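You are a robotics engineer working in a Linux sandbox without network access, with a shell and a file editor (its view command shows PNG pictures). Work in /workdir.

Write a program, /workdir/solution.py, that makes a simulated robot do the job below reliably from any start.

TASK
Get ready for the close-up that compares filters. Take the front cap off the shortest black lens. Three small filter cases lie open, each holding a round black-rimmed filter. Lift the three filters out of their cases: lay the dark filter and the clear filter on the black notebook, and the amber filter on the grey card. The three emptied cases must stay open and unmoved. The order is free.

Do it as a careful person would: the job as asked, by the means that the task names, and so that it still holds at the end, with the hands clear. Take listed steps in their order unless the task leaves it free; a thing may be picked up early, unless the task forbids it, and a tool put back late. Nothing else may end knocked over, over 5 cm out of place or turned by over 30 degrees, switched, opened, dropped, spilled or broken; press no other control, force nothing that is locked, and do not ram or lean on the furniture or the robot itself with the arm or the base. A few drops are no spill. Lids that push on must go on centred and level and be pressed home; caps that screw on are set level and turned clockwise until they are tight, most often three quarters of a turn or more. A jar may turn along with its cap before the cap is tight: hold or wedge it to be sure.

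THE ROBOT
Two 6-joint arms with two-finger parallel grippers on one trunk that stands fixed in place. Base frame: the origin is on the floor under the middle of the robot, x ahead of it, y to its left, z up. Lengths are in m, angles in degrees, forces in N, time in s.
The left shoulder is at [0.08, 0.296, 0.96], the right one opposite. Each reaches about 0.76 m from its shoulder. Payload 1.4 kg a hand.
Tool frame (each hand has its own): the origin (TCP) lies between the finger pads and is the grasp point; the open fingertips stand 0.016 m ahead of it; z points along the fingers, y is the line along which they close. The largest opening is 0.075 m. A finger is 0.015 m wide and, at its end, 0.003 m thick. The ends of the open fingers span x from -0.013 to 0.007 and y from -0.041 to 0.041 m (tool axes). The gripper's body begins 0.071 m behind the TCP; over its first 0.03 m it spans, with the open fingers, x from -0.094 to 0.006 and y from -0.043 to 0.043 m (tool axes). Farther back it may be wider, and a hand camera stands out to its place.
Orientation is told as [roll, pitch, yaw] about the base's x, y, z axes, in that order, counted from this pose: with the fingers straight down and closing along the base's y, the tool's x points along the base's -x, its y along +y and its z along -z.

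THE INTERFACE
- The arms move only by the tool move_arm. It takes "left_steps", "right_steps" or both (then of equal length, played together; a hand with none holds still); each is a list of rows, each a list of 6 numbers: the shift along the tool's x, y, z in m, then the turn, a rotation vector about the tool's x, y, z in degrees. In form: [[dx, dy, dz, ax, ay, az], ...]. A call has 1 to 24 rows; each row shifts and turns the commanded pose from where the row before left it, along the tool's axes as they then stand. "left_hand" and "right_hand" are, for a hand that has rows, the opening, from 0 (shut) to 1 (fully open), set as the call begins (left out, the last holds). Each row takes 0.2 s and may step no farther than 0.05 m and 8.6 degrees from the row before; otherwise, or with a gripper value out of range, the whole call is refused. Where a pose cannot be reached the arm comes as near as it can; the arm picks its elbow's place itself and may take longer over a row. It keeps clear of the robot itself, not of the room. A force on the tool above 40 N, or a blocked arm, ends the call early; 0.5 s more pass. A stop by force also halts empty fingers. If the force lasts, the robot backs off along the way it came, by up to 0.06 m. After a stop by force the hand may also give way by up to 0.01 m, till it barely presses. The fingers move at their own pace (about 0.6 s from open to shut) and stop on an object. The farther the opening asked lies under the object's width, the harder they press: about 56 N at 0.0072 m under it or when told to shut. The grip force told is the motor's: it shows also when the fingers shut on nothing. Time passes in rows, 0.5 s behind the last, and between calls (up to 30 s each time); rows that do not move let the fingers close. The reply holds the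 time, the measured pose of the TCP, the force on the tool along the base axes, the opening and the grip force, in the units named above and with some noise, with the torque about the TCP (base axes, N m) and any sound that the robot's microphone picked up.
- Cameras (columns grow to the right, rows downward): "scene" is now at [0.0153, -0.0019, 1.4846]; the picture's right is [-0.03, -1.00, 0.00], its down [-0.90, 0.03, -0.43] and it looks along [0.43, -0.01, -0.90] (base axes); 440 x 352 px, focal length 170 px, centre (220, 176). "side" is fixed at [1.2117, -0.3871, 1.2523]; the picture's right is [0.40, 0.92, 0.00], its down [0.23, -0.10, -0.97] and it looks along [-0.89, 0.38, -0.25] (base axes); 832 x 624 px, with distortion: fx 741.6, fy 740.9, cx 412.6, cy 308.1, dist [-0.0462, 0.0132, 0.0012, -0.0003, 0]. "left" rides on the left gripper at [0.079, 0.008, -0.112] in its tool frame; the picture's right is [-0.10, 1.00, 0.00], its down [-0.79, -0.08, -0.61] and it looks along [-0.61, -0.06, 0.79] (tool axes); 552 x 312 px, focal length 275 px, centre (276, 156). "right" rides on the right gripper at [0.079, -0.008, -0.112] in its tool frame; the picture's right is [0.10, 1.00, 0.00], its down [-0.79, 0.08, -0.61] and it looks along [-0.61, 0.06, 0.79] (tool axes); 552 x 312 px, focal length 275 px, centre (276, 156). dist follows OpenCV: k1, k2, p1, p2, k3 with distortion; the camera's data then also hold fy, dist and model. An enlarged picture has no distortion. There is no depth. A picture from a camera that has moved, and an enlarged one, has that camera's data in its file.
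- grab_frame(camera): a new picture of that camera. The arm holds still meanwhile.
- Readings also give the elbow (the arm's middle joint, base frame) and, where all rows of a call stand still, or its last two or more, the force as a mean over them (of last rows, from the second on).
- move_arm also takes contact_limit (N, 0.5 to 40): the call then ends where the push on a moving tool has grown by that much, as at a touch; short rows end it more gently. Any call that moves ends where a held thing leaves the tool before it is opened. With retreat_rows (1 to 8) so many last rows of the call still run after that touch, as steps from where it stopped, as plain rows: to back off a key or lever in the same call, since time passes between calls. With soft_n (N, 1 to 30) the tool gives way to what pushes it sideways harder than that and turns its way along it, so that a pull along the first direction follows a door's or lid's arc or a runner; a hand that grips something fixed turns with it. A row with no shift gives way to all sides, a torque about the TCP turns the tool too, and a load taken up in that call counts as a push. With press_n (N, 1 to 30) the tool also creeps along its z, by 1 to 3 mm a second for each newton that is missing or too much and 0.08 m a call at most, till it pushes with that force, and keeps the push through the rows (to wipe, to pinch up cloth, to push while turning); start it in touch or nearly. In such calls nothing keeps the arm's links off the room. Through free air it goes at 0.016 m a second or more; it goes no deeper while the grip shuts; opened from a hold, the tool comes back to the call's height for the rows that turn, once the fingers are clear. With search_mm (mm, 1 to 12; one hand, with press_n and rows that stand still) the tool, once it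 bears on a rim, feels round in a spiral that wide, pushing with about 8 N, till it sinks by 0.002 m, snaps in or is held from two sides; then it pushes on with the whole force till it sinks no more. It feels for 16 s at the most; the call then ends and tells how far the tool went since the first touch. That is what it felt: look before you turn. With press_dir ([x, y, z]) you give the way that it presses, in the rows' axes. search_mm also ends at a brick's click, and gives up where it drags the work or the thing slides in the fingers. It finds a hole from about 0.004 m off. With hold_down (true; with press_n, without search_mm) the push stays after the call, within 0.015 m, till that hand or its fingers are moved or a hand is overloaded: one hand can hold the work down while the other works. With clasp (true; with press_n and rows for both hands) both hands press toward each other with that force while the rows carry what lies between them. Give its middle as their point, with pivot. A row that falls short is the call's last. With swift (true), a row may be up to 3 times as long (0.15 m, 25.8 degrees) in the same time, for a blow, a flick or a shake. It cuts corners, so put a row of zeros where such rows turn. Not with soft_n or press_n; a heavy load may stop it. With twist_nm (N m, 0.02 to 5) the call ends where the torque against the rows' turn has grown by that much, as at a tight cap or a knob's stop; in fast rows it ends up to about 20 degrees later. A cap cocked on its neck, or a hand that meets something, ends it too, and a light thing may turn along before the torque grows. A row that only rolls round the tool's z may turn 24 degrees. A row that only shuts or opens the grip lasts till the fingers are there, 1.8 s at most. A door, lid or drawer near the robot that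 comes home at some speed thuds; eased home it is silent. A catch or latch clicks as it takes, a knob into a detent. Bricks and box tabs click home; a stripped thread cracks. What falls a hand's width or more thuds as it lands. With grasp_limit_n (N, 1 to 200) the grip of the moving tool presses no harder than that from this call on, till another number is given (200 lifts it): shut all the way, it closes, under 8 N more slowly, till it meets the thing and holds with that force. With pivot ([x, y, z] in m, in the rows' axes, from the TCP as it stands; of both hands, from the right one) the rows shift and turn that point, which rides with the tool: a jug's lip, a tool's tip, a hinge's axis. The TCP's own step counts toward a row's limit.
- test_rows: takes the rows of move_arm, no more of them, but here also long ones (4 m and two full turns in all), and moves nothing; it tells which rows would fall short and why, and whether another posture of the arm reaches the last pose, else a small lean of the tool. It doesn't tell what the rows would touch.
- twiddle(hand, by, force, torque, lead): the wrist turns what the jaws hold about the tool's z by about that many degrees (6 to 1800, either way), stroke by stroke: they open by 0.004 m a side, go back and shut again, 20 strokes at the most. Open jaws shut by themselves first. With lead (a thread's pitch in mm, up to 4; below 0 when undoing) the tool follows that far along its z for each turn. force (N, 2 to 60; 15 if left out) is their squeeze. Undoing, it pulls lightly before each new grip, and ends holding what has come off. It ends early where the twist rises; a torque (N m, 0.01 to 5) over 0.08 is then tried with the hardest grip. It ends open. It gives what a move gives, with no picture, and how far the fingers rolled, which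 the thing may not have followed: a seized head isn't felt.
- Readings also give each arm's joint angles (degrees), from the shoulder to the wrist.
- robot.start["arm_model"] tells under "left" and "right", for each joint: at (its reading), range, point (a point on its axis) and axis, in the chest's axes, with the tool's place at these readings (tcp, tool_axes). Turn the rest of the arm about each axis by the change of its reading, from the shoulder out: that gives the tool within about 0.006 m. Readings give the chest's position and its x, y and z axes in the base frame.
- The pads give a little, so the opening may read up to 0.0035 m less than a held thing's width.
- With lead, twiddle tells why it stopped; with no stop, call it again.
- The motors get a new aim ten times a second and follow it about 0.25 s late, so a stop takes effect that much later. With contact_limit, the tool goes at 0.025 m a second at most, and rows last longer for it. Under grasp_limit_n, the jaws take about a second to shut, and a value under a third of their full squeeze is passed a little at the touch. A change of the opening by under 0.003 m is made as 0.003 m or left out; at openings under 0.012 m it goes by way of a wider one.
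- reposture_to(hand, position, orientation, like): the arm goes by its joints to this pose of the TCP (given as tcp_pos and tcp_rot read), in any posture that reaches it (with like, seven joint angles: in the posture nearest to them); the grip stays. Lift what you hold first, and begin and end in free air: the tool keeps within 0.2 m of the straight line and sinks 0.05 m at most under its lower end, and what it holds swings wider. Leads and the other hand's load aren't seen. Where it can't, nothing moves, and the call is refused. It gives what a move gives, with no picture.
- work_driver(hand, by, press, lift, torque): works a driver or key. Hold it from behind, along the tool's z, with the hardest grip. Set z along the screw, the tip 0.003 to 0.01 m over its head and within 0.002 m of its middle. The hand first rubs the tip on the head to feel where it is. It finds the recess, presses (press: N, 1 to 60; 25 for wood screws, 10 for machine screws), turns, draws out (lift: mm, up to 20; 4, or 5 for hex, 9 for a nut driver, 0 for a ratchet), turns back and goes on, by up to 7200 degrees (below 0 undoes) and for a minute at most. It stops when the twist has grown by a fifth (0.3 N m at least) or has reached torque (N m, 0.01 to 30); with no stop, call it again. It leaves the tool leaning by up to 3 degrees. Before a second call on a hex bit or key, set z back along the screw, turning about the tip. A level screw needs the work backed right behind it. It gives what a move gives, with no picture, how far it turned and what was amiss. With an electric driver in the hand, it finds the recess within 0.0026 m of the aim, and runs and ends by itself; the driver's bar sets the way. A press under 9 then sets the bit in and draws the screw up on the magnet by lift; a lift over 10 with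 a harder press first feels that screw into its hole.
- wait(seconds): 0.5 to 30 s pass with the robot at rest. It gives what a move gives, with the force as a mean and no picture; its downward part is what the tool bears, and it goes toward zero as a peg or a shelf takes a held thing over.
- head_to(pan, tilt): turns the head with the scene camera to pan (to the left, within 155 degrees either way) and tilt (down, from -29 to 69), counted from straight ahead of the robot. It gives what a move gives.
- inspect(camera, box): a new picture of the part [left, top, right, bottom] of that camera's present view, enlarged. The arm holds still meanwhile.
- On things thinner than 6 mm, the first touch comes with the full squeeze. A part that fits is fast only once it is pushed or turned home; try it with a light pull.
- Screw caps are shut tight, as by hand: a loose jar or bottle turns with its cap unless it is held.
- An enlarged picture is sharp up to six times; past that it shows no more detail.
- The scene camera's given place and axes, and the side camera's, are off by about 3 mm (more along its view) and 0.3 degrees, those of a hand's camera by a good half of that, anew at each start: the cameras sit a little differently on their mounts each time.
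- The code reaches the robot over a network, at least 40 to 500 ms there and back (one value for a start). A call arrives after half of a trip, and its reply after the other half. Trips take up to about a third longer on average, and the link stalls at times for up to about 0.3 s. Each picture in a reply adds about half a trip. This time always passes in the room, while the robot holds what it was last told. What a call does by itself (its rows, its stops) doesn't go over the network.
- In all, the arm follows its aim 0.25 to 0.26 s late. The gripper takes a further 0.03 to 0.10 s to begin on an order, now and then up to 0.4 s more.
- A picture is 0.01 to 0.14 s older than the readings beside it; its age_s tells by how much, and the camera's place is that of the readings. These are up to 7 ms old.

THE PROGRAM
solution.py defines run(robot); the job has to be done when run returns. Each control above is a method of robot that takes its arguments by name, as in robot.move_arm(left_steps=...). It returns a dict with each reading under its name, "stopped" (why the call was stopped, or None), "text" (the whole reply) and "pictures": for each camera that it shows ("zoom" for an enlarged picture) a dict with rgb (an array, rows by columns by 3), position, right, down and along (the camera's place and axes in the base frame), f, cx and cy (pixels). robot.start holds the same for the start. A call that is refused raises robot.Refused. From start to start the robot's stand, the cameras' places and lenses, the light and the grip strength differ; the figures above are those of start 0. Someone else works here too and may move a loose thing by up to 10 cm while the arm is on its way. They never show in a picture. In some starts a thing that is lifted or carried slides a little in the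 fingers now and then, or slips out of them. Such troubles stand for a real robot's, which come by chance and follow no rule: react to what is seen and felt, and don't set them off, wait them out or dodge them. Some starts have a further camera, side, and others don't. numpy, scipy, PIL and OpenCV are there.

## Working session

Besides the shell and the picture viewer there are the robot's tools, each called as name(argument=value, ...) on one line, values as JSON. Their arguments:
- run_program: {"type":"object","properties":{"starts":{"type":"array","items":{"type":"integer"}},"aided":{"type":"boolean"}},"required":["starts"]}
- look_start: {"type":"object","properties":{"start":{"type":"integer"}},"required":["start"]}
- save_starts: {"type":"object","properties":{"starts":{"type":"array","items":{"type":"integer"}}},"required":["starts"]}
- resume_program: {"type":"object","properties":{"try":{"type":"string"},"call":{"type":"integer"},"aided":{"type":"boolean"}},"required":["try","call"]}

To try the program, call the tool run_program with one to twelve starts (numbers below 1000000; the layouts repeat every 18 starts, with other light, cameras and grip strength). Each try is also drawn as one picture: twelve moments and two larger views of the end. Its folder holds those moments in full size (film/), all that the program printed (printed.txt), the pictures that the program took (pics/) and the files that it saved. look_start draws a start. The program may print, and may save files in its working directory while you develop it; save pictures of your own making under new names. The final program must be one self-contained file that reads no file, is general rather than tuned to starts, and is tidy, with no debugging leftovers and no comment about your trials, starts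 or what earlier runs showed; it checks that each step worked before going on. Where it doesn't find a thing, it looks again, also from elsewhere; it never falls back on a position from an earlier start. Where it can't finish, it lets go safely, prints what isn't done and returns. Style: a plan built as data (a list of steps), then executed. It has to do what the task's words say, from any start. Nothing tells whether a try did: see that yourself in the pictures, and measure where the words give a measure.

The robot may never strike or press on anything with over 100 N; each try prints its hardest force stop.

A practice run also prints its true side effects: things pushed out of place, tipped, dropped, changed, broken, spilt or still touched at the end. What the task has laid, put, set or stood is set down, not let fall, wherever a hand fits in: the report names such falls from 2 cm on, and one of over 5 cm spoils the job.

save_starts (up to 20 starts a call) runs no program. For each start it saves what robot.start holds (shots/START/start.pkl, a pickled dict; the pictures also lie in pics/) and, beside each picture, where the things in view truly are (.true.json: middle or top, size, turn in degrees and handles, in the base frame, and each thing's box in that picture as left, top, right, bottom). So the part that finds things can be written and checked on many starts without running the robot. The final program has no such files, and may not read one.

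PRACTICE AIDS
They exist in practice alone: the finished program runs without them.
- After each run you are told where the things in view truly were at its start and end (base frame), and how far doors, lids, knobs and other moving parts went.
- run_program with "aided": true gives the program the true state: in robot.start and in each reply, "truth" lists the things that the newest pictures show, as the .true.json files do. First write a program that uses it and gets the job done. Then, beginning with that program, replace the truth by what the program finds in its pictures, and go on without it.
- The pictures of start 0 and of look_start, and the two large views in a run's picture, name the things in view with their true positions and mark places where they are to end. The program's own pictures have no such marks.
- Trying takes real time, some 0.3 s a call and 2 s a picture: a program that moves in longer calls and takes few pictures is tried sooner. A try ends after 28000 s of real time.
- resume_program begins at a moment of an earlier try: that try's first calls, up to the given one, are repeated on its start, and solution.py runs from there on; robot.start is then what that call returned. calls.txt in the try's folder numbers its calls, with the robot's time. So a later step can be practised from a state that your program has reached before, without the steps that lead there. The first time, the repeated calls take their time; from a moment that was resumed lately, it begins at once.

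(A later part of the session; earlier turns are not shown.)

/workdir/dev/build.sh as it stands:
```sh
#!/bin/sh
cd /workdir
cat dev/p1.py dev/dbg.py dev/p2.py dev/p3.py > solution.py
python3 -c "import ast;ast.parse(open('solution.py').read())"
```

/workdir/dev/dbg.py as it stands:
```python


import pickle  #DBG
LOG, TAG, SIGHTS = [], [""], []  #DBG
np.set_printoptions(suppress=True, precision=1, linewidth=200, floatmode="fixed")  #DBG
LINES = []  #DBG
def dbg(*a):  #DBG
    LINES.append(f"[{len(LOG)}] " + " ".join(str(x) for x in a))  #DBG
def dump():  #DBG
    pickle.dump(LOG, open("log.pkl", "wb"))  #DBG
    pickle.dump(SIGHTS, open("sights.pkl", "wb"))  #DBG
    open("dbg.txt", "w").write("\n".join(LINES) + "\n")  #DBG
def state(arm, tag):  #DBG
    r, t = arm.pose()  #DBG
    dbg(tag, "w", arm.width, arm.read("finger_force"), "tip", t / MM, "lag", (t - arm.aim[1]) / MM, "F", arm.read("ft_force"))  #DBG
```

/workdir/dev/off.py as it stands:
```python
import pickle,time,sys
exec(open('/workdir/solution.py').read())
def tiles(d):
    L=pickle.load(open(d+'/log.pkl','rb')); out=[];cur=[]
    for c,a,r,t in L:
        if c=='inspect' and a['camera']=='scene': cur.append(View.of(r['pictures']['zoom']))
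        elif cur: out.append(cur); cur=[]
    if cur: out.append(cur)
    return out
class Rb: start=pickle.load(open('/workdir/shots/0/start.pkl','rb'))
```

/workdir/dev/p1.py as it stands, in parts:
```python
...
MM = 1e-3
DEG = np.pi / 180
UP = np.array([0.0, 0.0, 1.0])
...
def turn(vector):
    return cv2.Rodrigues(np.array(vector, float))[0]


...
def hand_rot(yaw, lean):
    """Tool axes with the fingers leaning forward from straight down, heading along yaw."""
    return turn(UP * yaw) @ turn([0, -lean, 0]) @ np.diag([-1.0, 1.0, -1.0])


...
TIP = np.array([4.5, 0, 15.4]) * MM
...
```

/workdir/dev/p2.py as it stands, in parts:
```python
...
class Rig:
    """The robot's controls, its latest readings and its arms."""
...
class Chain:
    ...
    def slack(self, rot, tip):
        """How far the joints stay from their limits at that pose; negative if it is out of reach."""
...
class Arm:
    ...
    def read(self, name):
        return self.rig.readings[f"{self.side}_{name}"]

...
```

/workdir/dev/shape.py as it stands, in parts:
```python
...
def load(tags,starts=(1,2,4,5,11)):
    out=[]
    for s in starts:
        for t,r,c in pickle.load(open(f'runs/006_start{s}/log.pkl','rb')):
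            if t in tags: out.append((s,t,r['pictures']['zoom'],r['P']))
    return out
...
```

run_program(starts=[5,0,4,2])

```text
start 5: the program ran to its end; ended at 190 s after 132 calls; force stops 0; side effects: 58mm neutral density filter was let fall 3 cm into its place; picture: runs/024_start5/film.png
truly, at the start (base frame, m): standard prime lens middle [0.53, -0.12, 0.936], turned -90.0 degrees; 58mm neutral density filter middle [0.561, 0.36, 0.907], turned 115.0 degrees; notebook middle [0.54, 0.1, 0.906], turned -90.0 degrees; 58mm UV filter middle [0.56, 0.26, 0.907], turned 55.0 degrees; 58mm warming filter middle [0.56, -0.22, 0.907], turned 115.0 degrees; plastic grey card middle [0.54, -0.34, 0.901], turned -90.0 degrees; 58mm UV filter case middle [0.56, 0.26, 0.904], turned 90.0 degrees; 58mm neutral density filter case middle [0.56, 0.36, 0.904], turned 90.0 degrees; 58mm warming filter case middle [0.56, -0.22, 0.904], turned 90.0 degrees; standard prime rear cap middle [0.53, -0.12, 0.907], turned -90.0 degrees; standard lens focus ring middle [0.53, -0.12, 0.949], turned to 0.0 degrees (shut 0.0, open 110.0); standard prime front cap middle [0.53, -0.12, 0.965], turned -90.0 degrees; 58mm UV filter case lid middle [0.639, 0.26, 0.905], turned to 175.0 degrees (shut 0.0, open 175.0); 58mm neutral density filter case lid middle [0.639, 0.36, 0.905], turned to 175.0 degrees (shut 0.0, open 175.0); 58mm warming filter case lid middle [0.639, -0.22, 0.905], turned to 175.0 degrees (shut 0.0, open 175.0)
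truly, at the end (base frame, m): standard prime lens middle [0.53, -0.12, 0.936], turned -90.0 degrees; 58mm neutral density filter middle [0.559, 0.398, 0.91], turned 155.0 degrees; notebook middle [0.54, 0.1, 0.906], turned -90.0 degrees; 58mm UV filter middle [0.562, 0.262, 0.908], turned 55.0 degrees; 58mm warming filter middle [0.557, -0.222, 0.907], turned 113.0 degrees; plastic grey card middle [0.54, -0.34, 0.901], turned -90.0 degrees; 58mm UV filter case middle [0.563, 0.26, 0.904], turned 90.0 degrees; 58mm UV filter case lid middle [0.642, 0.261, 0.905], turned to 175.0 degrees (shut 0.0, open 175.0); 58mm neutral density filter case middle [0.562, 0.36, 0.904], turned 90.0 degrees; 58mm neutral density filter case lid middle [0.641, 0.36, 0.905], turned to 175.0 degrees (shut 0.0, open 175.0); standard prime front cap middle [0.53, -0.12, 0.965], turned -90.0 degrees; 58mm polarizing filter case lid middle [0.907, 0.088, 0.926], turned to -0.0 degrees (shut 0.0, open 175.0); 58mm polarizer ring middle [0.907, 0.087, 0.923], turned to 0.0 degrees (shut 0.0, open 360.0); standard lens focus ring middle [0.53, -0.12, 0.949], turned to 0.0 degrees (shut 0.0, open 110.0); 58mm polarizing filter middle [0.907, 0.087, 0.919], turned -28.0 degrees; 58mm polarizing filter case middle [0.907, 0.088, 0.917], turned -53.0 degrees
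truly, parts that move: standard lens focus ring turns from 0 (shut) to 110 (open) degrees: 0 at the start, 0 to 0 on the way, 0 at the end; 58mm UV filter case lid turns from 0 (shut) to 175 (open) degrees: 175 at the start, 175 to 175 on the way, 175 at the end; 58mm neutral density filter case lid turns from 0 (shut) to 175 (open) degrees: 175 at the start, 175 to 175 on the way, 175 at the end; 58mm warming filter case lid turns from 0 (shut) to 175 (open) degrees: 175 at the start, 175 to 175 on the way, 175 at the end; 58mm polarizer ring turns from 0 (shut) to 360 (open) degrees: 0 at the start, 0 to 0 on the way, 0 at the end; 58mm polarizing filter case lid turns from 0 (shut) to 175 (open) degrees: -0 at the start, -0 to -0 on the way, -0 at the end; 77mm polarizing filter case lid turns from 0 (shut) to 175 (open) degrees: -0 at the start, -0 to -0 on the way, -0 at the end; standard prime focus switch slides from 0 (shut) to 4 (open) mm: 0 at the start, 0 to 0 on the way, 0 at the end
dark  28 27 59.6 6.6 h 6.6: LOST at 6 : stopped in row 6 (left hand)
clear 28 -24 59.1 6.4 h 8.3: ok
amber 28 29 59.5 6.9 h 6.7: ok

start 0: the program ran to its end; ended at 157 s after 101 calls; force stops 0; side effects: 58mm UV filter was let fall 2 cm into its place; picture: runs/024_start0/film.png
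truly, at the start (base frame, m): standard prime lens middle [0.48, -0.12, 0.936], turned -90.0 degrees; 58mm neutral density filter middle [0.511, 0.36, 0.907], turned 115.0 degrees; notebook middle [0.49, 0.1, 0.906], turned -90.0 degrees; 58mm UV filter middle [0.51, 0.26, 0.907], turned 55.0 degrees; 58mm warming filter middle [0.51, -0.22, 0.907], turned 115.0 degrees; plastic grey card middle [0.49, -0.34, 0.901], turned -90.0 degrees; 58mm UV filter case middle [0.51, 0.26, 0.904], turned 90.0 degrees; 58mm warming filter case middle [0.51, -0.22, 0.904], turned 90.0 degrees; standard prime rear cap middle [0.48, -0.12, 0.907], turned -90.0 degrees; standard lens focus ring middle [0.48, -0.12, 0.949], turned to 0.0 degrees (shut 0.0, open 110.0); standard prime front cap middle [0.48, -0.12, 0.965], turned -90.0 degrees; 58mm neutral density filter case middle [0.51, 0.36, 0.904], turned 90.0 degrees; 58mm UV filter case lid middle [0.589, 0.26, 0.905], turned to 175.0 degrees (shut 0.0, open 175.0); 58mm warming filter case lid middle [0.589, -0.22, 0.905], turned to 175.0 degrees (shut 0.0, open 175.0); 58mm neutral density filter case lid middle [0.589, 0.36, 0.905], turned to 175.0 degrees (shut 0.0, open 175.0)
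truly, at the end (base frame, m): standard prime lens middle [0.48, -0.12, 0.936], turned -90.0 degrees; 58mm neutral density filter middle [0.522, 0.388, 0.911], turned 150.0 degrees; notebook middle [0.49, 0.1, 0.906], turned -90.0 degrees; 58mm UV filter middle [0.507, 0.258, 0.909], turned 37.0 degrees; 58mm warming filter middle [0.505, -0.218, 0.908], turned 112.0 degrees; plastic grey card middle [0.49, -0.34, 0.901], turned -90.0 degrees; 58mm neutral density filter case middle [0.51, 0.361, 0.904], turned 90.0 degrees; 58mm UV filter case middle [0.509, 0.261, 0.904], turned 90.0 degrees; 58mm neutral density filter case lid middle [0.589, 0.361, 0.905], turned to 175.0 degrees (shut 0.0, open 175.0); 58mm warming filter case middle [0.507, -0.218, 0.904], turned 90.0 degrees; 58mm UV filter case lid middle [0.588, 0.26, 0.905], turned to 175.0 degrees (shut 0.0, open 175.0)
truly, parts that move: standard lens focus ring turns from 0 (shut) to 110 (open) degrees: 0 at the start, 0 to 0 on the way, 0 at the end; 58mm UV filter case lid turns from 0 (shut) to 175 (open) degrees: 175 at the start, 175 to 175 on the way, 175 at the end; 58mm warming filter case lid turns from 0 (shut) to 175 (open) degrees: 175 at the start, 175 to 175 on the way, 175 at the end; 58mm neutral density filter case lid turns from 0 (shut) to 175 (open) degrees: 175 at the start, 175 to 175 on the way, 175 at the end; 58mm polarizing filter case lid turns from 0 (shut) to 175 (open) degrees: -0 at the start, -0 to -0 on the way, -0 at the end; 58mm polarizer ring turns from 0 (shut) to 360 (open) degrees: 0 at the start, 0 to 0 on the way, 0 at the end; 77mm polarizing filter case lid turns from 0 (shut) to 175 (open) degrees: -0 at the start, -0 to -0 on the way, -0 at the end; 77mm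 polarizer ring turns from 0 (shut) to 360 (open) degrees: -0 at the start, -0 to -0 on the way, -0 at the end
dark  24 28 59.7 7.2 h 6.1: LOST at 3 : stopped in row 7 (left hand)
clear 24 -24 59.2 5.8 h 6.1: LOST at 1 : stopped in row 7 (left hand)
amber 24 30 59.2 6.2 h 5.8: ok

start 4: the program ran to its end; ended at 187 s after 121 calls; force stops 0; side effects: 58mm neutral density filter was let fall 3 cm into its place; picture: runs/024_start4/film.png
truly, at the start (base frame, m): standard prime lens middle [0.48, -0.17, 0.936], turned -90.0 degrees; 58mm neutral density filter middle [0.511, 0.31, 0.907], turned 115.0 degrees; notebook middle [0.49, 0.05, 0.906], turned -90.0 degrees; 58mm UV filter middle [0.51, 0.21, 0.907], turned 55.0 degrees; 58mm warming filter middle [0.51, -0.27, 0.907], turned 115.0 degrees; plastic grey card middle [0.49, -0.39, 0.901], turned -90.0 degrees; standard prime rear cap middle [0.48, -0.17, 0.907], turned -90.0 degrees; standard lens focus ring middle [0.48, -0.17, 0.949], turned to 0.0 degrees (shut 0.0, open 110.0); 58mm UV filter case middle [0.51, 0.21, 0.904], turned 90.0 degrees; standard prime front cap middle [0.48, -0.17, 0.965], turned -90.0 degrees; 58mm warming filter case middle [0.51, -0.27, 0.904], turned 90.0 degrees; 58mm neutral density filter case middle [0.51, 0.31, 0.904], turned 90.0 degrees; 58mm UV filter case lid middle [0.589, 0.21, 0.905], turned to 175.0 degrees (shut 0.0, open 175.0); 58mm neutral density filter case lid middle [0.589, 0.31, 0.905], turned to 175.0 degrees (shut 0.0, open 175.0); 58mm warming filter case lid middle [0.589, -0.27, 0.905], turned to 175.0 degrees (shut 0.0, open 175.0)
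truly, at the end (base frame, m): standard prime lens middle [0.48, -0.17, 0.936], turned -90.0 degrees; 58mm neutral density filter middle [0.507, 0.345, 0.91], turned 140.0 degrees; notebook middle [0.49, 0.05, 0.906], turned -90.0 degrees; 58mm UV filter middle [0.508, 0.201, 0.91], turned 48.0 degrees; 58mm warming filter middle [0.505, -0.27, 0.909], turned 112.0 degrees; plastic grey card middle [0.49, -0.39, 0.901], turned -90.0 degrees; 58mm neutral density filter case middle [0.51, 0.31, 0.904], turned 90.0 degrees; 58mm warming filter case middle [0.509, -0.269, 0.904], turned 90.0 degrees; 58mm neutral density filter case lid middle [0.589, 0.31, 0.905], turned to 175.0 degrees (shut 0.0, open 175.0); 58mm UV filter case middle [0.51, 0.212, 0.904], turned 90.0 degrees; standard prime front cap middle [0.48, -0.17, 0.965], turned -90.0 degrees; standard lens focus ring middle [0.48, -0.17, 0.949], turned to 0.0 degrees (shut 0.0, open 110.0); 58mm warming filter case lid middle [0.588, -0.268, 0.905], turned to 175.0 degrees (shut 0.0, open 175.0); standard prime rear cap middle [0.48, -0.17, 0.907], turned -90.0 degrees
truly, parts that move: standard lens focus ring turns from 0 (shut) to 110 (open) degrees: 0 at the start, 0 to 0 on the way, 0 at the end; 58mm UV filter case lid turns from 0 (shut) to 175 (open) degrees: 175 at the start, 175 to 175 on the way, 175 at the end; 58mm neutral density filter case lid turns from 0 (shut) to 175 (open) degrees: 175 at the start, 175 to 175 on the way, 175 at the end; 58mm warming filter case lid turns from 0 (shut) to 175 (open) degrees: 175 at the start, 175 to 175 on the way, 175 at the end; 58mm polarizer ring turns from 0 (shut) to 360 (open) degrees: 0 at the start, 0 to 0 on the way, 0 at the end; 58mm polarizing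 filter case lid turns from 0 (shut) to 175 (open) degrees: -0 at the start, -0 to -0 on the way, -0 at the end; 77mm polarizing filter case lid turns from 0 (shut) to 175 (open) degrees: -0 at the start, -0 to -0 on the way, -0 at the end; 77mm polarizer ring turns from 0 (shut) to 360 (open) degrees: -0 at the start, -0 to -0 on the way, -0 at the end
dark  24 21 59.3 7.1 h 5.9: LOST at 1 : stopped in row 6 (left hand)
clear 24 -21 59.3 4.0 h 6.0: LOST at 1 : stopped in row 7 (left hand)
amber 24 34 59.7 6.9 h 5.5: 3:59.3 ok

start 2: the program ran to its end; ended at 120 s after 78 calls; force stops 0; side effects: 58mm neutral density filter was let fall 3 cm into its place; 58mm UV filter was let fall 3 cm into its place; picture: runs/024_start2/film.png
truly, at the start (base frame, m): standard prime lens middle [0.53, -0.12, 0.936], turned -90.0 degrees; 58mm neutral density filter middle [0.561, 0.36, 0.907], turned 115.0 degrees; notebook middle [0.54, 0.1, 0.906], turned -90.0 degrees; 58mm UV filter middle [0.56, 0.26, 0.907], turned 55.0 degrees; 58mm warming filter middle [0.56, -0.22, 0.907], turned 115.0 degrees; plastic grey card middle [0.54, -0.34, 0.901], turned -90.0 degrees; 58mm UV filter case middle [0.56, 0.26, 0.904], turned 90.0 degrees; 58mm neutral density filter case middle [0.56, 0.36, 0.904], turned 90.0 degrees; 58mm warming filter case middle [0.56, -0.22, 0.904], turned 90.0 degrees; standard prime rear cap middle [0.53, -0.12, 0.907], turned -90.0 degrees; standard lens focus ring middle [0.53, -0.12, 0.949], turned to 0.0 degrees (shut 0.0, open 110.0); standard prime front cap middle [0.53, -0.12, 0.965], turned -90.0 degrees; 58mm UV filter case lid middle [0.639, 0.26, 0.905], turned to 175.0 degrees (shut 0.0, open 175.0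); 58mm neutral density filter case lid middle [0.639, 0.36, 0.905], turned to 175.0 degrees (shut 0.0, open 175.0); 58mm warming filter case lid middle [0.639, -0.22, 0.905], turned to 175.0 degrees (shut 0.0, open 175.0)
truly, at the end (base frame, m): standard prime lens middle [0.53, -0.12, 0.936], turned -90.0 degrees; 58mm neutral density filter middle [0.576, 0.365, 0.91], turned 169.0 degrees; notebook middle [0.54, 0.1, 0.906], turned -90.0 degrees; 58mm UV filter middle [0.561, 0.261, 0.907], turned 55.0 degrees; 58mm warming filter middle [0.56, -0.239, 0.91], turned 105.0 degrees; plastic grey card middle [0.54, -0.34, 0.901], turned -90.0 degrees; 58mm warming filter case middle [0.559, -0.218, 0.904], turned 90.0 degrees; standard prime focus switch middle [0.535, -0.158, 0.931], slid to 0.0 (shut 0.0, open 0.004); 58mm warming filter case lid middle [0.638, -0.219, 0.905], turned to 175.0 degrees (shut 0.0, open 175.0); standard prime front cap middle [0.53, -0.12, 0.965], turned -90.0 degrees; standard lens focus ring middle [0.53, -0.12, 0.949], turned to 0.0 degrees (shut 0.0, open 110.0); standard prime rear cap middle [0.53, -0.12, 0.907], turned -90.0 degrees; 77mm polarizing filter case lid middle [0.861, -0.155, 0.923], turned to -0.0 degrees (shut 0.0, open 175.0); 77mm polarizer ring middle [0.861, -0.155, 0.92], turned to -0.0 degrees (shut 0.0, open 360.0); 77mm polarizing filter middle [0.862, -0.155, 0.916], turned -56.0 degrees; 77mm polarizing filter case middle [0.863, -0.155, 0.914], turned -71.0 degrees
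truly, parts that move: standard lens focus ring turns from 0 (shut) to 110 (open) degrees: 0 at the start, 0 to 0 on the way, 0 at the end; 58mm UV filter case lid turns from 0 (shut) to 175 (open) degrees: 175 at the start, 175 to 175 on the way, 175 at the end; 58mm neutral density filter case lid turns from 0 (shut) to 175 (open) degrees: 175 at the start, 175 to 175 on the way, 175 at the end; 58mm warming filter case lid turns from 0 (shut) to 175 (open) degrees: 175 at the start, 175 to 175 on the way, 175 at the end; 58mm polarizing filter case lid turns from 0 (shut) to 175 (open) degrees: -0 at the start, -0 to -0 on the way, -0 at the end; 58mm polarizer ring turns from 0 (shut) to 360 (open) degrees: 0 at the start, 0 to 0 on the way, 0 at the end; 77mm polarizing filter case lid turns from 0 (shut) to 175 (open) degrees: -0 at the start, -0 to -0 on the way, -0 at the end; 77mm polarizer ring turns from 0 (shut) to 360 (open) degrees: -0 at the start, -0 to -0 on the way, -0 at the end
dark  28 27 59.5 7.5 h 6.3: LOST at 0 : stopped in row 1 (left hand)
clear 24 -14 59.2 3.6 h 6.5: LOST at None : stopped in row 8 (left hand)
amber 28 30 59.2 6.3 h 5.3: LOST at 8 d: stopped in row 6 (right han
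```

```bash
cd /workdir; cat > dev/gstat.py <<'E'
# pose of TIP relative to the disc in the last sighting before each shut, and what became of the grip
import sys,pickle,re; runs=sys.argv[1:]; sys.argv=['x']
exec(open('/workdir/dev/p1.py').read())
np.set_printoptions(suppress=True,precision=1,linewidth=200,floatmode='fixed')
for d in runs:
    L=pickle.load(open(f'/workdir/runs/{d}/log.pkl','rb')); S=pickle.load(open(f'/workdir/runs/{d}/sights.pkl','rb'))
    for i,(c,a,r,t) in enumerate(L):
        side=[s for s in ('left','right') if a.get(s+'_hand')==0]
        if not side or a.get('grasp_limit_n')==35: continue
        side=side[0]; k,eye,pts,_,loose,pos,rot,sup=[s for s in S if s[0]<=i][-1]
        def pose(r):
            roll,pitch,yaw=np.array(r[side+'_tcp_rot'])*DEG
            R=turn(UP*yaw)@turn([0,pitch,0])@turn([roll,0,0])@hand_rot(0,0); return R,r[side+'_tcp_pos']+R@TIP
        R,tip=pose([l[2] for l in L[:k] if 'time_s' in l[2]][-1]); R2,tip2=pose(r)
        up=rot[:,2]; left=R[:,1]-up*(R[:,1]@up); left/=np.linalg.norm(left); F=np.c_[np.cross(left,up),left,up]
        lean=np.arccos(-R[:,2]@up); off=(tip-pos)@F/MM; ray=lean+30*DEG
        ledge=(0 if loose else 63 if off[2]>40 else 5.9)+2.8
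        path=0; last=tip2; fate='ok'; ws=[r[side+'_gripper_width']]
        for c2,a2,r2,_ in L[i+1:]:
            if side+'_hand' in a2: break
            if 'time_s' not in r2: continue
            p=pose(r2)[1]; path+=np.linalg.norm(p-last); last=p
            if r2[side+'_gripper_width']<.053 or r2[side+'_finger_force']<1.5: fate='LOST'; break
            if abs(r2[side+'_gripper_width']-ws[-1])>2e-4: ws.append(r2[side+'_gripper_width'])
        print(f"{d[:3]}.{d[9:]:3}[{i:3}] {side[0]} {'loose' if loose else 'cap  ' if off[2]>40 else 'cased'} lean {lean/DEG:.0f} a {off[0]:5.1f} y {off[1]:4.1f} z {off[2]-ledge:4.1f} a* {off[0]+(off[2]-ledge)*np.tan(min(ray,62*DEG)):5.1f} roll {np.arcsin(R[:,1]@up)/DEG:4.1f} shut {(tip2-tip)@F/MM} F {r[side+'_finger_force']:4.1f} {' '.join(f'{w*1e3:.1f}' for w in ws)} {fate} {path*100:.0f}cm")
E
python dev/gstat.py 013_start{1,3} 014_start{0,2,4,5,6,7} 019_start{1,5,6,7} 023_start{0,4,5} 024_start{0,2,4,5} | grep cased | sort -k7,7 -s | awk '{print}' | cut -c1-150 | sed 's/cased //' | sort -t'*' -k2 -g
```

```text
024.2  [ 64] r lean 27 a  -3.7 y  0.5 z -1.2 a*  -5.5 roll  0.7 shut [ 0.4  0.1 -0.1] F  6.5 59.2 LOST 61cm
023.4  [ 46] r lean 28 a  -2.8 y -1.0 z -1.7 a*  -5.4 roll -0.1 shut [0.2 0.3 0.2] F 16.4 58.5 ok 132cm
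014.7  [167] l lean 31 a  -3.4 y -1.7 z -1.0 a*  -5.2 roll -0.4 shut [0.7 0.3 0.3] F 17.7 56.4 ok 0cm
014.2  [198] l lean 37 a  -2.7 y -0.5 z -1.0 a*  -4.6 roll -0.0 shut [0.5 0.4 0.3] F 16.5 56.4 ok 0cm
019.7  [ 26] r lean 28 a  -4.0 y -0.4 z -0.3 a*  -4.6 roll  0.4 shut [ 0.6 -0.9  0.7] F 17.2 58.7 LOST 8cm
023.0  [120] r lean 28 a  -3.8 y -0.0 z -0.5 a*  -4.6 roll -0.0 shut [ 0.2 -0.1  0.1] F 16.5 58.9 58.6 56.0 ok 133cm
014.4  [ 99] r lean 24 a  -4.0 y  0.9 z -0.4 a*  -4.4 roll  0.7 shut [0.2 0.5 0.0] F 15.5 56.2 ok 0cm
014.5  [190] l lean 28 a  -4.0 y -0.2 z -0.2 a*  -4.4 roll  0.0 shut [ 0.3 -0.9  1.0] F 15.8 58.6 LOST 25cm
014.2  [261] l lean 36 a  -3.5 y -1.1 z -0.4 a*  -4.2 roll -0.2 shut [0.2 0.1 0.2] F 16.2 58.0 56.1 ok 20cm
014.0  [158] l lean 24 a  -4.0 y  0.9 z  0.0 a*  -4.0 roll -0.0 shut [ 0.5 -0.1  0.8] F 16.8 59.2 ok 30cm
014.5  [173] l lean 28 a  -4.8 y -0.5 z  0.7 a*  -3.8 roll  0.0 shut [0.0 0.3 1.3] F 40.4 0.0 ok 0cm
014.5  [115] l lean 36 a  -4.0 y -0.2 z  0.2 a*  -3.6 roll -0.1 shut [ 0.0 -0.2 -0.1] F 15.8 58.6 LOST 3cm
024.0  [ 24] l lean 24 a  -3.6 y  0.8 z  0.0 a*  -3.6 roll  0.2 shut [ 0.5 -0.2  0.1] F  7.2 59.7 LOST 29cm
024.4  [ 89] r lean 24 a  -0.9 y  0.3 z -1.9 a*  -3.6 roll -0.2 shut [ 1.0 -0.4 -0.0] F  7.4 59.7 59.3 ok 99cm
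014.2  [219] l lean 35 a  -5.1 y -1.5 z  0.8 a*  -3.5 roll  0.1 shut [ 0.4 -0.2  0.3] F 17.0 56.4 ok 0cm
024.4  [ 46] l lean 24 a  -4.0 y  1.2 z  0.5 a*  -3.3 roll  0.1 shut [ 0.2  0.6 -0.2] F  3.5 59.3 LOST 16cm
019.5  [ 94] l lean 28 a  -2.7 y  1.5 z -0.3 a*  -3.2 roll  0.2 shut [0.1 0.5 0.1] F 15.6 59.1 ok 11cm
019.6  [ 87] l lean 28 a  -3.8 y  1.3 z  0.4 a*  -3.2 roll  0.0 shut [0.5 0.1 0.0] F 17.3 59.1 ok 11cm
024.4  [ 23] l lean 24 a  -3.9 y -0.1 z  0.5 a*  -3.2 roll -0.1 shut [ 0.5  0.1 -0.4] F  6.9 59.3 LOST 16cm
014.6  [141] l lean 28 a  -4.3 y  0.8 z  0.8 a*  -3.1 roll  0.1 shut [ 0.4 -0.1  0.0] F 17.3 58.6 ok 21cm
014.2  [ 96] r lean 27 a  -1.7 y -0.2 z -0.8 a*  -3.0 roll  0.8 shut [-0.4 -0.7  0.1] F 16.6 59.2 ok 16cm
014.0  [ 93] r lean 24 a  -2.8 y -0.2 z  0.0 a*  -2.8 roll -0.1 shut [ 0.5 -0.3  0.0] F 16.2 58.9 LOST 14cm
024.5  [ 23] l lean 28 a  -2.8 y  0.5 z  0.0 a*  -2.7 roll -0.3 shut [ 0.0 -0.2 -0.4] F  6.7 59.6 LOST 48cm
014.4  [115] r lean 23 a  -2.4 y  0.6 z -0.2 a*  -2.6 roll  0.6 shut [-0.3  0.1 -0.5] F 16.4 58.9 58.5 58.9 ok 16cm
014.4  [173] l lean 32 a  -2.3 y -1.3 z -0.1 a*  -2.6 roll -0.2 shut [0.1 0.3 0.0] F 16.3 58.1 LOST 2cm
024.5  [ 50] l lean 28 a  -1.9 y -0.0 z -0.5 a*  -2.6 roll  0.4 shut [0.2 0.2 0.1] F  6.2 59.1 ok 100cm
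024.0  [ 47] l lean 23 a  -3.5 y -0.2 z  0.7 a*  -2.5 roll -0.3 shut [ 0.4  0.6 -0.8] F  5.1 59.2 LOST 16cm
024.4  [ 68] r lean 23 a  -0.6 y  1.2 z -1.4 a*  -2.5 roll  0.7 shut [ 0.3 -0.5 -0.2] F  2.7 59.7 ok 0cm
023.5  [ 26] l lean 28 a  -1.4 y  3.2 z -0.7 a*  -2.4 roll -0.4 shut [0.6 0.5 0.1] F 16.1 59.2 ok 13cm
014.0  [119] l lean 28 a  -3.2 y  0.7 z  0.6 a*  -2.3 roll -0.2 shut [ 0.3 -0.3  0.2] F 16.7 58.0 ok 22cm
019.7  [ 46] l lean 28 a  -2.1 y -0.2 z -0.1 a*  -2.3 roll -0.2 shut [-0.1  0.6 -0.1] F 17.4 58.7 56.1 ok 10cm
013.3  [173] l lean 26 a  -2.4 y  2.0 z  0.2 a*  -2.2 roll -0.9 shut [0.6 0.4 0.2] F 17.5 58.7 ok 33cm
023.4  [ 23] l lean 28 a  -3.1 y -0.6 z  0.5 a*  -2.2 roll  0.0 shut [-0.0 -0.3 -0.2] F 16.9 58.9 LOST 2cm
014.4  [155] l lean 32 a  -4.1 y  0.5 z  1.1 a*  -2.1 roll -0.5 shut [0.6 0.9 0.8] F 15.7 56.2 ok 0cm
013.3  [134] l lean 25 a  -2.9 y  1.2 z  0.6 a*  -2.0 roll -0.0 shut [-0.1  0.2 -0.5] F 17.0 58.8 ok 20cm
024.0  [ 70] r lean 25 a  -1.3 y  1.4 z -0.5 a*  -2.0 roll -0.1 shut [ 0.3  0.2 -0.2] F  6.3 59.2 ok 99cm
014.6  [100] r lean 23 a  -1.1 y -0.8 z -0.6 a*  -1.9 roll  0.8 shut [0.4 0.3 0.1] F 17.9 59.1 ok 17cm
019.1  [ 22] r lean 27 a  -1.4 y -0.7 z -0.3 a*  -1.9 roll  1.2 shut [ 0.3  0.3 -0.1] F 16.2 58.6 ok 128cm
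023.5  [124] r lean 28 a   1.0 y  0.4 z -1.8 a*  -1.8 roll -0.2 shut [-0.3 -1.5 -0.2] F 15.5 59.3 59.0 LOST 90cm
013.1  [ 96] r lean 25 a  -1.6 y  0.5 z  0.0 a*  -1.6 roll -0.1 shut [ 0.4 -0.6 -0.0] F 15.7 58.6 ok 16cm
024.2  [ 26] l lean 28 a  -2.3 y -1.0 z  0.6 a*  -1.4 roll -0.2 shut [0.0 0.1 0.0] F  6.7 59.5 LOST 4cm
014.7  [224] l lean 23 a  -0.4 y -0.7 z -0.7 a*  -1.3 roll  0.5 shut [ 0.3 -0.4  0.1] F 18.2 58.7 LOST 30cm
024.2  [ 45] l lean 24 a  -2.5 y  1.3 z  0.9 a*  -1.2 roll -0.2 shut [ 0.1  0.5 -0.3] F  3.8 59.2 LOST 4cm
013.3  [ 91] r lean 25 a   1.1 y  0.8 z -1.5 a*  -1.0 roll -0.1 shut [0.2 0.2 0.1] F 17.3 58.8 ok 16cm
014.7  [100] r lean 24 a  -0.6 y  1.8 z  0.2 a*  -0.3 roll -0.2 shut [-0.4 -0.8 -0.3] F 18.6 58.7 ok 16cm
019.5  [ 24] r lean 28 a   2.5 y  2.8 z -1.7 a*  -0.3 roll  0.1 shut [ 0.4  0.9 -0.0] F 16.1 59.2 ok 127cm
014.2  [301] l lean 29 a  -0.2 y -0.1 z  0.0 a*  -0.1 roll -0.1 shut [-0.0 -0.2 -0.0] F 17.0 58.9 LOST 10cm
013.1  [174] l lean 25 a  -1.2 y  0.3 z  0.9 a*   0.0 roll  0.3 shut [1.1 0.0 0.2] F 16.5 58.9 ok 33cm
014.7  [185] l lean 32 a   3.5 y -1.7 z -1.8 a*   0.0 roll -0.5 shut [0.2 0.4 0.0] F 16.8 58.7 ok 21cm
019.6  [ 24] r lean 28 a   4.5 y  2.3 z -2.7 a*   0.1 roll -0.0 shut [ 0.1 -0.1  0.1] F 16.9 59.1 ok 129cm
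024.5  [101] r lean 29 a   3.6 y -0.3 z -2.1 a*   0.2 roll -0.3 shut [0.6 0.4 0.2] F  6.7 59.5 ok 99cm
013.1  [136] l lean 29 a   1.6 y  1.0 z -0.7 a*   0.5 roll -0.2 shut [ 0.5 -0.3  0.5] F 16.6 56.3 ok 19cm
019.1  [ 84] l lean 28 a  -0.6 y  0.3 z  0.7 a*   0.5 roll  0.0 shut [0.4 0.2 0.1] F 16.8 58.9 ok 11cm
014.5  [ 83] r lean 28 a   3.6 y  2.6 z -1.5 a*   1.1 roll -0.1 shut [ 0.5  0.5 -0.0] F 15.5 59.0 LOST 15cm
023.0  [ 23] l lean 28 a   2.5 y -1.1 z -0.8 a*   1.3 roll -0.1 shut [0.3 0.0 0.2] F 16.5 59.2 ok 12cm
```

```bash
cd /workdir; python - <<'E'
import pickle,cv2,numpy as np
L=pickle.load(open('runs/023_start0/log.pkl','rb'))
w=None; out=[]; prev=None
for i,(c,a,r,t) in enumerate(L):
    if 'right_gripper_width' in r: w=r['right_gripper_width']
    if c=='inspect' and i>120: out.append((i,w))
print(out)
ims=[]
for i in (out[1][0],out[9][0],out[10][0],out[13][0]):
    a=L[i][2]['pictures']['zoom']['rgb'][...,::-1]; ims.append((255*(a/255.)**.6).astype(np.uint8))
cv2.imwrite('/tmp/m.png',np.vstack([np.hstack(ims[:2]),np.hstack(ims[2:])]))
E
```

```text
[(123, 0.0589), (125, 0.0589), (127, 0.0589), (129, 0.0589), (131, 0.0586), (133, 0.0586), (135, 0.0586), (137, 0.0586), (139, 0.0586), (141, 0.0586), (143, 0.056), (145, 0.056), (147, 0.056), (149, 0.056), (151, 0.056), (153, 0.056)]
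```

View /tmp/m.png

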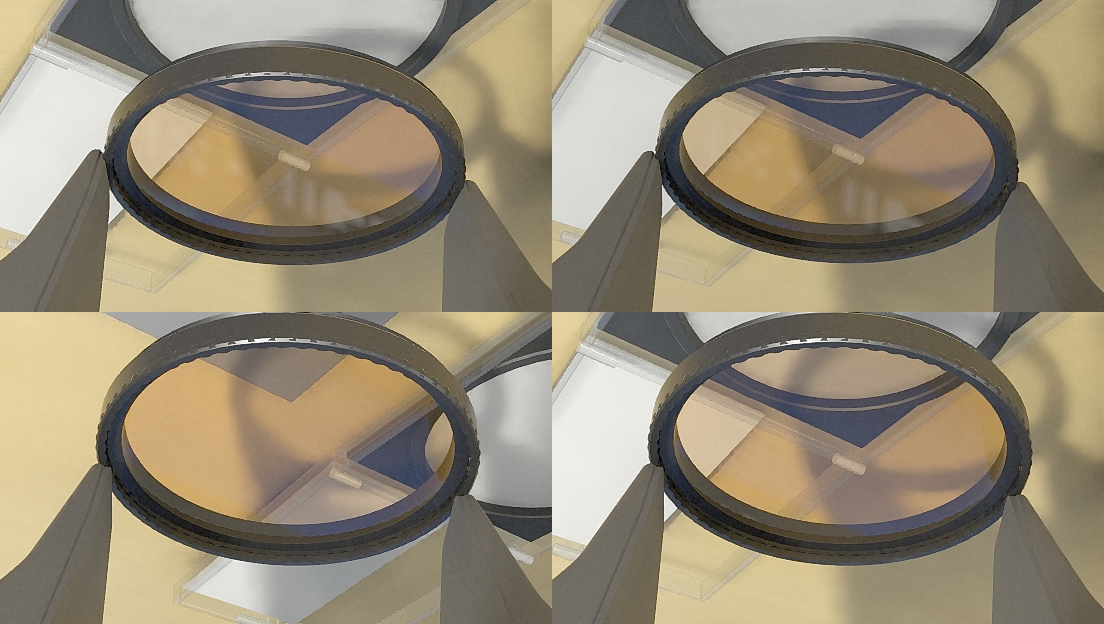

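```bash
cd /workdir; python - <<'E'
import pickle,numpy as np
np.set_printoptions(suppress=True,precision=1)
for d,i,h in (('014_start7',167,-23),('014_start2',198,-24),('014_start2',219,-24),('014_start4',99,24),('014_start4',155,-21)):
    S=pickle.load(open(f'runs/{d}/sights.pkl','rb'))
    b=[s for s in S if s[0]<=i][-3:]; a=[s for s in S if s[0]>i][:3]
    c,s=np.cos(np.radians(h)),np.sin(np.radians(h)); F=np.array([[c,-s,0],[s,c,0],[0,0,1]])
    print(d,i,*[(x[5]-b[0][5])@F*1e3 for x in b+a])
E
python - <<'E'
import pickle,cv2,numpy as np
ims=[]
for d,i in (('013_start1',136),('014_start2',261)):
    L=pickle.load(open(f'/workdir/runs/{d}/log.pkl','rb'))
    for c,a,r,t in L[i:i+8]:
        if c=='grab_frame':
            im=list(r['pictures'].values())[0]['rgb'][40:200,150:410,::-1]; ims.append(cv2.resize((255*(im/255.)**.6).astype(np.uint8),None,fx=2,fy=2,interpolation=cv2.INTER_CUBIC)); break
cv2.imwrite('/tmp/m.png',np.hstack(ims))
E
```

```text
014_start7 167 [0. 0. 0.] [-1.3  0.2  0.7] [-0.6  0.   0.3] [ 7.1 -0.7 -0.8] [ 8.6  0.1 -1.3] [ 8.7  0.2 -1.7]
014_start2 198 [0. 0. 0.] [ 1.3 -0.2 -0.9] [ 5.  -0.3 -0.3] [ 9.8 -0.6  0.2] [13.8 -0.1 -2.4] [12.1 -0.2 -2. ]
014_start2 219 [0. 0. 0.] [ 0.3 -0.4 -0.1] [ 0.1 -0.4 -0.1] [ 0.5 -1.3  0.1] [ 3.  -3.5 -1.6] [ 3.2 -2.9 -1.1]
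014_start4 99 [0. 0. 0.] [-0.4 -0.1  0.5] [-0.6 -0.8  0.4] [ 6.1  0.3 -1.2] [ 7.5  0.1 -1.9] [ 6.8  0.  -0.7]
014_start4 155 [0. 0. 0.] [ 1.7  0.3 -0. ] [ 2.  -0.3  0.2] [ 3.4 -1.2  1.5] [ 2.7 -0.9  1.1] [2.6 0.  0.5]
```

View /tmp/m.png

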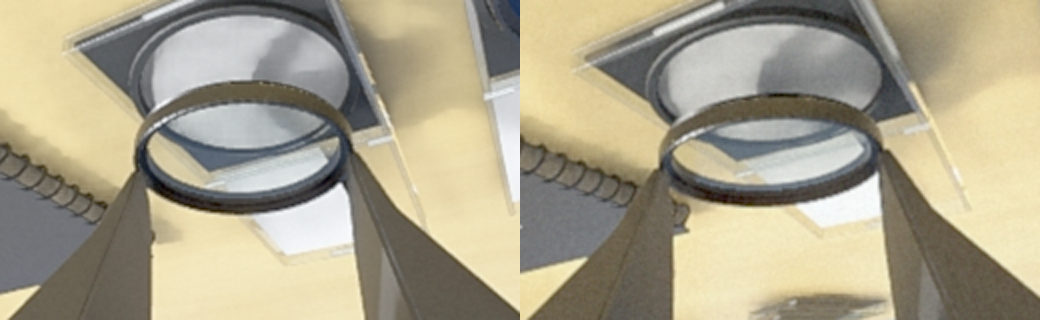

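run_program(starts=[1,3,6])

```text
start 1: the program ran to its end; ended at 222 s after 154 calls; force stops 0; side effects: none; picture: runs/025_start1/film.png
truly, at the start (base frame, m): standard prime lens middle [0.48, -0.17, 0.936], turned -90.0 degrees; 58mm neutral density filter middle [0.511, 0.31, 0.907], turned 115.0 degrees; notebook middle [0.49, 0.05, 0.906], turned -90.0 degrees; 58mm UV filter middle [0.51, 0.21, 0.907], turned 55.0 degrees; 58mm warming filter middle [0.51, -0.27, 0.907], turned 115.0 degrees; plastic grey card middle [0.49, -0.39, 0.901], turned -90.0 degrees; standard prime rear cap middle [0.48, -0.17, 0.907], turned -90.0 degrees; standard lens focus ring middle [0.48, -0.17, 0.949], turned to 0.0 degrees (shut 0.0, open 110.0); standard prime front cap middle [0.48, -0.17, 0.965], turned -90.0 degrees; 58mm warming filter case middle [0.51, -0.27, 0.904], turned 90.0 degrees; 58mm UV filter case middle [0.51, 0.21, 0.904], turned 90.0 degrees; 58mm neutral density filter case middle [0.51, 0.31, 0.904], turned 90.0 degrees; 58mm warming filter case lid middle [0.589, -0.27, 0.905], turned to 175.0 degrees (shut 0.0, open 175.0); 58mm UV filter case lid middle [0.589, 0.21, 0.905], turned to 175.0 degrees (shut 0.0, open 175.0); 58mm neutral density filter case lid middle [0.589, 0.31, 0.905], turned to 175.0 degrees (shut 0.0, open 175.0)
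truly, at the end (base frame, m): standard prime lens middle [0.48, -0.17, 0.936], turned -90.0 degrees; 58mm neutral density filter middle [0.507, 0.315, 0.909], turned 115.0 degrees; notebook middle [0.49, 0.05, 0.906], turned -90.0 degrees; 58mm UV filter middle [0.508, 0.212, 0.908], turned 54.0 degrees; 58mm warming filter middle [0.507, -0.27, 0.908], turned 119.0 degrees; plastic grey card middle [0.49, -0.39, 0.901], turned -90.0 degrees; 58mm neutral density filter case middle [0.51, 0.312, 0.904], turned 90.0 degrees; 58mm warming filter case middle [0.51, -0.27, 0.904], turned 92.0 degrees; 58mm neutral density filter case lid middle [0.589, 0.311, 0.905], turned to 175.0 degrees (shut 0.0, open 175.0); 58mm UV filter case middle [0.51, 0.212, 0.904], turned 89.0 degrees; standard prime front cap middle [0.48, -0.17, 0.965], turned -90.0 degrees; standard lens focus ring middle [0.48, -0.17, 0.949], turned to 0.0 degrees (shut 0.0, open 110.0); standard prime rear cap middle [0.48, -0.17, 0.907], turned -90.0 degrees; 58mm warming filter case lid middle [0.588, -0.267, 0.905], turned to 175.0 degrees (shut 0.0, open 175.0)
truly, parts that move: standard lens focus ring turns from 0 (shut) to 110 (open) degrees: 0 at the start, 0 to 0 on the way, 0 at the end; 58mm warming filter case lid turns from 0 (shut) to 175 (open) degrees: 175 at the start, 175 to 175 on the way, 175 at the end; 58mm UV filter case lid turns from 0 (shut) to 175 (open) degrees: 175 at the start, 175 to 175 on the way, 175 at the end; 58mm neutral density filter case lid turns from 0 (shut) to 175 (open) degrees: 175 at the start, 175 to 175 on the way, 175 at the end; 58mm polarizing filter case lid turns from 0 (shut) to 175 (open) degrees: -0 at the start, -0 to -0 on the way, -0 at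 the end; 77mm polarizing filter case lid turns from 0 (shut) to 175 (open) degrees: -0 at the start, -0 to -0 on the way, -0 at the end; 77mm polarizer ring turns from 0 (shut) to 360 (open) degrees: -0 at the start, -0 to -0 on the way, -0 at the end
dark  24 21 59.2 6.9 h 6.5: ok
clear 24 -22 58.0 6.8 h 5.9: ok
amber 24 -46 59.7 3.5 h 6.2: ok

start 3: the program ran to its end; ended at 234 s after 146 calls; force stops 0; side effects: none; picture: runs/025_start3/film.png
truly, at the start (base frame, m): standard prime lens middle [0.48, -0.12, 0.936], turned -90.0 degrees; 58mm neutral density filter middle [0.511, 0.36, 0.907], turned 115.0 degrees; notebook middle [0.49, 0.1, 0.906], turned -90.0 degrees; 58mm UV filter middle [0.51, 0.26, 0.907], turned 55.0 degrees; 58mm warming filter middle [0.51, -0.22, 0.907], turned 115.0 degrees; plastic grey card middle [0.49, -0.34, 0.901], turned -90.0 degrees; 58mm UV filter case middle [0.51, 0.26, 0.904], turned 90.0 degrees; 58mm warming filter case middle [0.51, -0.22, 0.904], turned 90.0 degrees; standard prime rear cap middle [0.48, -0.12, 0.907], turned -90.0 degrees; standard lens focus ring middle [0.48, -0.12, 0.949], turned to 0.0 degrees (shut 0.0, open 110.0); standard prime front cap middle [0.48, -0.12, 0.965], turned -90.0 degrees; 58mm neutral density filter case middle [0.51, 0.36, 0.904], turned 90.0 degrees; 58mm UV filter case lid middle [0.589, 0.26, 0.905], turned to 175.0 degrees (shut 0.0, open 175.0); 58mm warming filter case lid middle [0.589, -0.22, 0.905], turned to 175.0 degrees (shut 0.0, open 175.0); 58mm neutral density filter case lid middle [0.589, 0.36, 0.905], turned to 175.0 degrees (shut 0.0, open 175.0)
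truly, at the end (base frame, m): standard prime lens middle [0.48, -0.12, 0.936], turned -90.0 degrees; 58mm neutral density filter middle [0.508, 0.363, 0.909], turned 115.0 degrees; notebook middle [0.49, 0.1, 0.906], turned -90.0 degrees; 58mm UV filter middle [0.508, 0.26, 0.909], turned 55.0 degrees; 58mm warming filter middle [0.51, -0.221, 0.907], turned 115.0 degrees; plastic grey card middle [0.49, -0.34, 0.901], turned -90.0 degrees; 58mm neutral density filter case middle [0.51, 0.361, 0.904], turned 90.0 degrees; 58mm UV filter case middle [0.511, 0.26, 0.904], turned 89.0 degrees; 58mm neutral density filter case lid middle [0.589, 0.36, 0.905], turned to 175.0 degrees (shut 0.0, open 175.0); 58mm warming filter case middle [0.51, -0.219, 0.904], turned 91.0 degrees; 58mm UV filter case lid middle [0.59, 0.259, 0.905], turned to 175.0 degrees (shut 0.0, open 175.0)
truly, parts that move: standard lens focus ring turns from 0 (shut) to 110 (open) degrees: 0 at the start, 0 to 0 on the way, 0 at the end; 58mm UV filter case lid turns from 0 (shut) to 175 (open) degrees: 175 at the start, 175 to 175 on the way, 175 at the end; 58mm warming filter case lid turns from 0 (shut) to 175 (open) degrees: 175 at the start, 175 to 175 on the way, 175 at the end; 58mm neutral density filter case lid turns from 0 (shut) to 175 (open) degrees: 175 at the start, 175 to 175 on the way, 175 at the end; 58mm polarizing filter case lid turns from 0 (shut) to 175 (open) degrees: -0 at the start, -0 to -0 on the way, -0 at the end; 58mm polarizer ring turns from 0 (shut) to 360 (open) degrees: 0 at the start, 0 to 0 on the way, 0 at the end; 77mm polarizing filter case lid turns from 0 (shut) to 175 (open) degrees: -0 at the start, -0 to -0 on the way, -0 at the end; 77mm polarizer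 ring turns from 0 (shut) to 360 (open) degrees: -0 at the start, -0 to -0 on the way, -0 at the end
dark  24 29 59.1 7.0 h 5.5: ok
clear 24 -24 59.0 7.0 h 5.9: ok
amber 24 31 59.0 9.7 h 6.1: ok

start 6: the program ran to its end; ended at 244 s after 149 calls; force stops 0; side effects: none; picture: runs/025_start6/film.png
truly, at the start (base frame, m): standard prime lens middle [0.48, -0.12, 0.936], turned -90.0 degrees; 58mm neutral density filter middle [0.511, 0.36, 0.907], turned 115.0 degrees; notebook middle [0.49, 0.1, 0.906], turned -90.0 degrees; 58mm UV filter middle [0.51, 0.26, 0.907], turned 55.0 degrees; 58mm warming filter middle [0.51, -0.22, 0.907], turned 115.0 degrees; plastic grey card middle [0.49, -0.34, 0.901], turned -90.0 degrees; 58mm UV filter case middle [0.51, 0.26, 0.904], turned 90.0 degrees; 58mm warming filter case middle [0.51, -0.22, 0.904], turned 90.0 degrees; 58mm neutral density filter case middle [0.51, 0.36, 0.904], turned 90.0 degrees; standard prime rear cap middle [0.48, -0.12, 0.907], turned -90.0 degrees; standard lens focus ring middle [0.48, -0.12, 0.949], turned to 0.0 degrees (shut 0.0, open 110.0); standard prime front cap middle [0.48, -0.12, 0.965], turned -90.0 degrees; 58mm UV filter case lid middle [0.589, 0.26, 0.905], turned to 175.0 degrees (shut 0.0, open 175.0); 58mm warming filter case lid middle [0.589, -0.22, 0.905], turned to 175.0 degrees (shut 0.0, open 175.0); 58mm neutral density filter case lid middle [0.589, 0.36, 0.905], turned to 175.0 degrees (shut 0.0, open 175.0)
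truly, at the end (base frame, m): standard prime lens middle [0.48, -0.12, 0.936], turned -90.0 degrees; 58mm neutral density filter middle [0.506, 0.362, 0.909], turned 116.0 degrees; notebook middle [0.49, 0.1, 0.906], turned -90.0 degrees; 58mm UV filter middle [0.507, 0.261, 0.908], turned 55.0 degrees; 58mm warming filter middle [0.508, -0.221, 0.908], turned 114.0 degrees; plastic grey card middle [0.49, -0.34, 0.901], turned -90.0 degrees; 58mm neutral density filter case middle [0.51, 0.36, 0.904], turned 90.0 degrees; 58mm UV filter case middle [0.509, 0.261, 0.904], turned 90.0 degrees; 58mm neutral density filter case lid middle [0.589, 0.36, 0.905], turned to 175.0 degrees (shut 0.0, open 175.0); 58mm warming filter case middle [0.509, -0.219, 0.904], turned 90.0 degrees; 58mm UV filter case lid middle [0.588, 0.26, 0.905], turned to 175.0 degrees (shut 0.0, open 175.0)
truly, parts that move: standard lens focus ring turns from 0 (shut) to 110 (open) degrees: 0 at the start, 0 to 0 on the way, 0 at the end; 58mm UV filter case lid turns from 0 (shut) to 175 (open) degrees: 175 at the start, 175 to 175 on the way, 175 at the end; 58mm warming filter case lid turns from 0 (shut) to 175 (open) degrees: 175 at the start, 175 to 175 on the way, 175 at the end; 58mm neutral density filter case lid turns from 0 (shut) to 175 (open) degrees: 175 at the start, 175 to 175 on the way, 175 at the end; 58mm polarizer ring turns from 0 (shut) to 360 (open) degrees: 0 at the start, 0 to 0 on the way, 0 at the end; 58mm polarizing filter case lid turns from 0 (shut) to 175 (open) degrees: -0 at the start, -0 to -0 on the way, -0 at the end; 77mm polarizing filter case lid turns from 0 (shut) to 175 (open) degrees: -0 at the start, -0 to -0 on the way, -0 at the end; 77mm polarizer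 ring turns from 0 (shut) to 360 (open) degrees: -0 at the start, -0 to -0 on the way, -0 at the end
dark  24 28 59.7 6.0 h 6.5: ok
clear 24 -25 59.1 6.9 h 5.6: ok
amber 24 29 59.7 6.4 h 6.0: ok
```

```bash
cd /workdir; dev/build.sh; cat > /tmp/t.py <<'E'
import sys; sys.argv=['x']
exec(open('/workdir/dev/off.py').read())
rig=Rig(Rb)
for name,p in (('dark',(.51,.36)),('clear',(.51,.26)),('amber',(.51,-.22))):
  for dx,dy in ((0,0),(0,-.05),(.05,0)):
    for arm in rig.arms:
        tip=np.array([p[0]+dx,p[1]+dy,.908]); out=[]
        for h in (-50,-45,-40,-35,-30,-20,0,20,30,35,40,45,50):
            ok=[l for l in range(8,50,2) if all(arm.chain.slack(hand_rot(h*DEG,l*DEG),q)>4*DEG for q in (tip,tip+UP*.03))]
            ok2=[l for l in ok if arm.chain.slack(hand_rot(h*DEG,l*DEG),np.r_[tip[:2],1.0])>4*DEG]
            out.append(f"{h}:{ok[0]}/{ok2[0] if ok2 else '-'}" if ok else f"{h}:-")
        if any('/' in o for o in out): print(name,dx,dy,arm.side[0],' '.join(out))
E
python /tmp/t.py
```

```text
dark 0 0 l -50:10/26 -45:10/24 -40:10/22 -35:10/22 -30:10/20 -20:10/18 0:10/18 20:10/18 30:10/18 35:10/18 40:10/20 45:10/20 50:10/22
dark 0 -0.05 l -50:10/24 -45:8/22 -40:8/20 -35:8/20 -30:8/18 -20:8/18 0:8/18 20:8/18 30:8/18 35:8/18 40:8/20 45:8/20 50:10/22
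dark 0.05 0 l -50:24/38 -45:22/34 -40:20/32 -35:20/30 -30:20/28 -20:18/26 0:18/26 20:18/26 30:18/26 35:18/26 40:18/28 45:20/28 50:20/30
clear 0 0 l -50:10/22 -45:10/20 -40:10/20 -35:8/18 -30:8/18 -20:8/18 0:8/18 20:8/18 30:10/20 35:10/20 40:10/22 45:10/22 50:10/24
clear 0 -0.05 l -50:10/22 -45:10/20 -40:10/20 -35:10/20 -30:10/18 -20:10/18 0:10/18 20:10/20 30:10/22 35:10/22 40:12/24 45:12/28 50:12/30
clear 0.05 0 l -50:20/30 -45:20/30 -40:18/28 -35:18/26 -30:18/26 -20:18/26 0:18/24 20:18/26 30:18/28 35:20/28 40:20/30 45:22/32 50:22/36
amber 0 0 r -50:12/30 -45:10/26 -40:10/24 -35:10/22 -30:10/22 -20:10/20 0:10/18 20:10/18 30:10/18 35:10/18 40:10/20 45:10/20 50:10/22
amber 0 -0.05 r -50:10/24 -45:10/22 -40:10/20 -35:8/20 -30:8/20 -20:8/18 0:8/18 20:8/18 30:8/18 35:8/18 40:8/20 45:10/20 50:10/22
amber 0.05 0 r -50:26/42 -45:24/36 -40:22/34 -35:22/32 -30:20/30 -20:20/28 0:18/26 20:18/26 30:18/26 35:18/28 40:20/28 45:20/28 50:20/30
```

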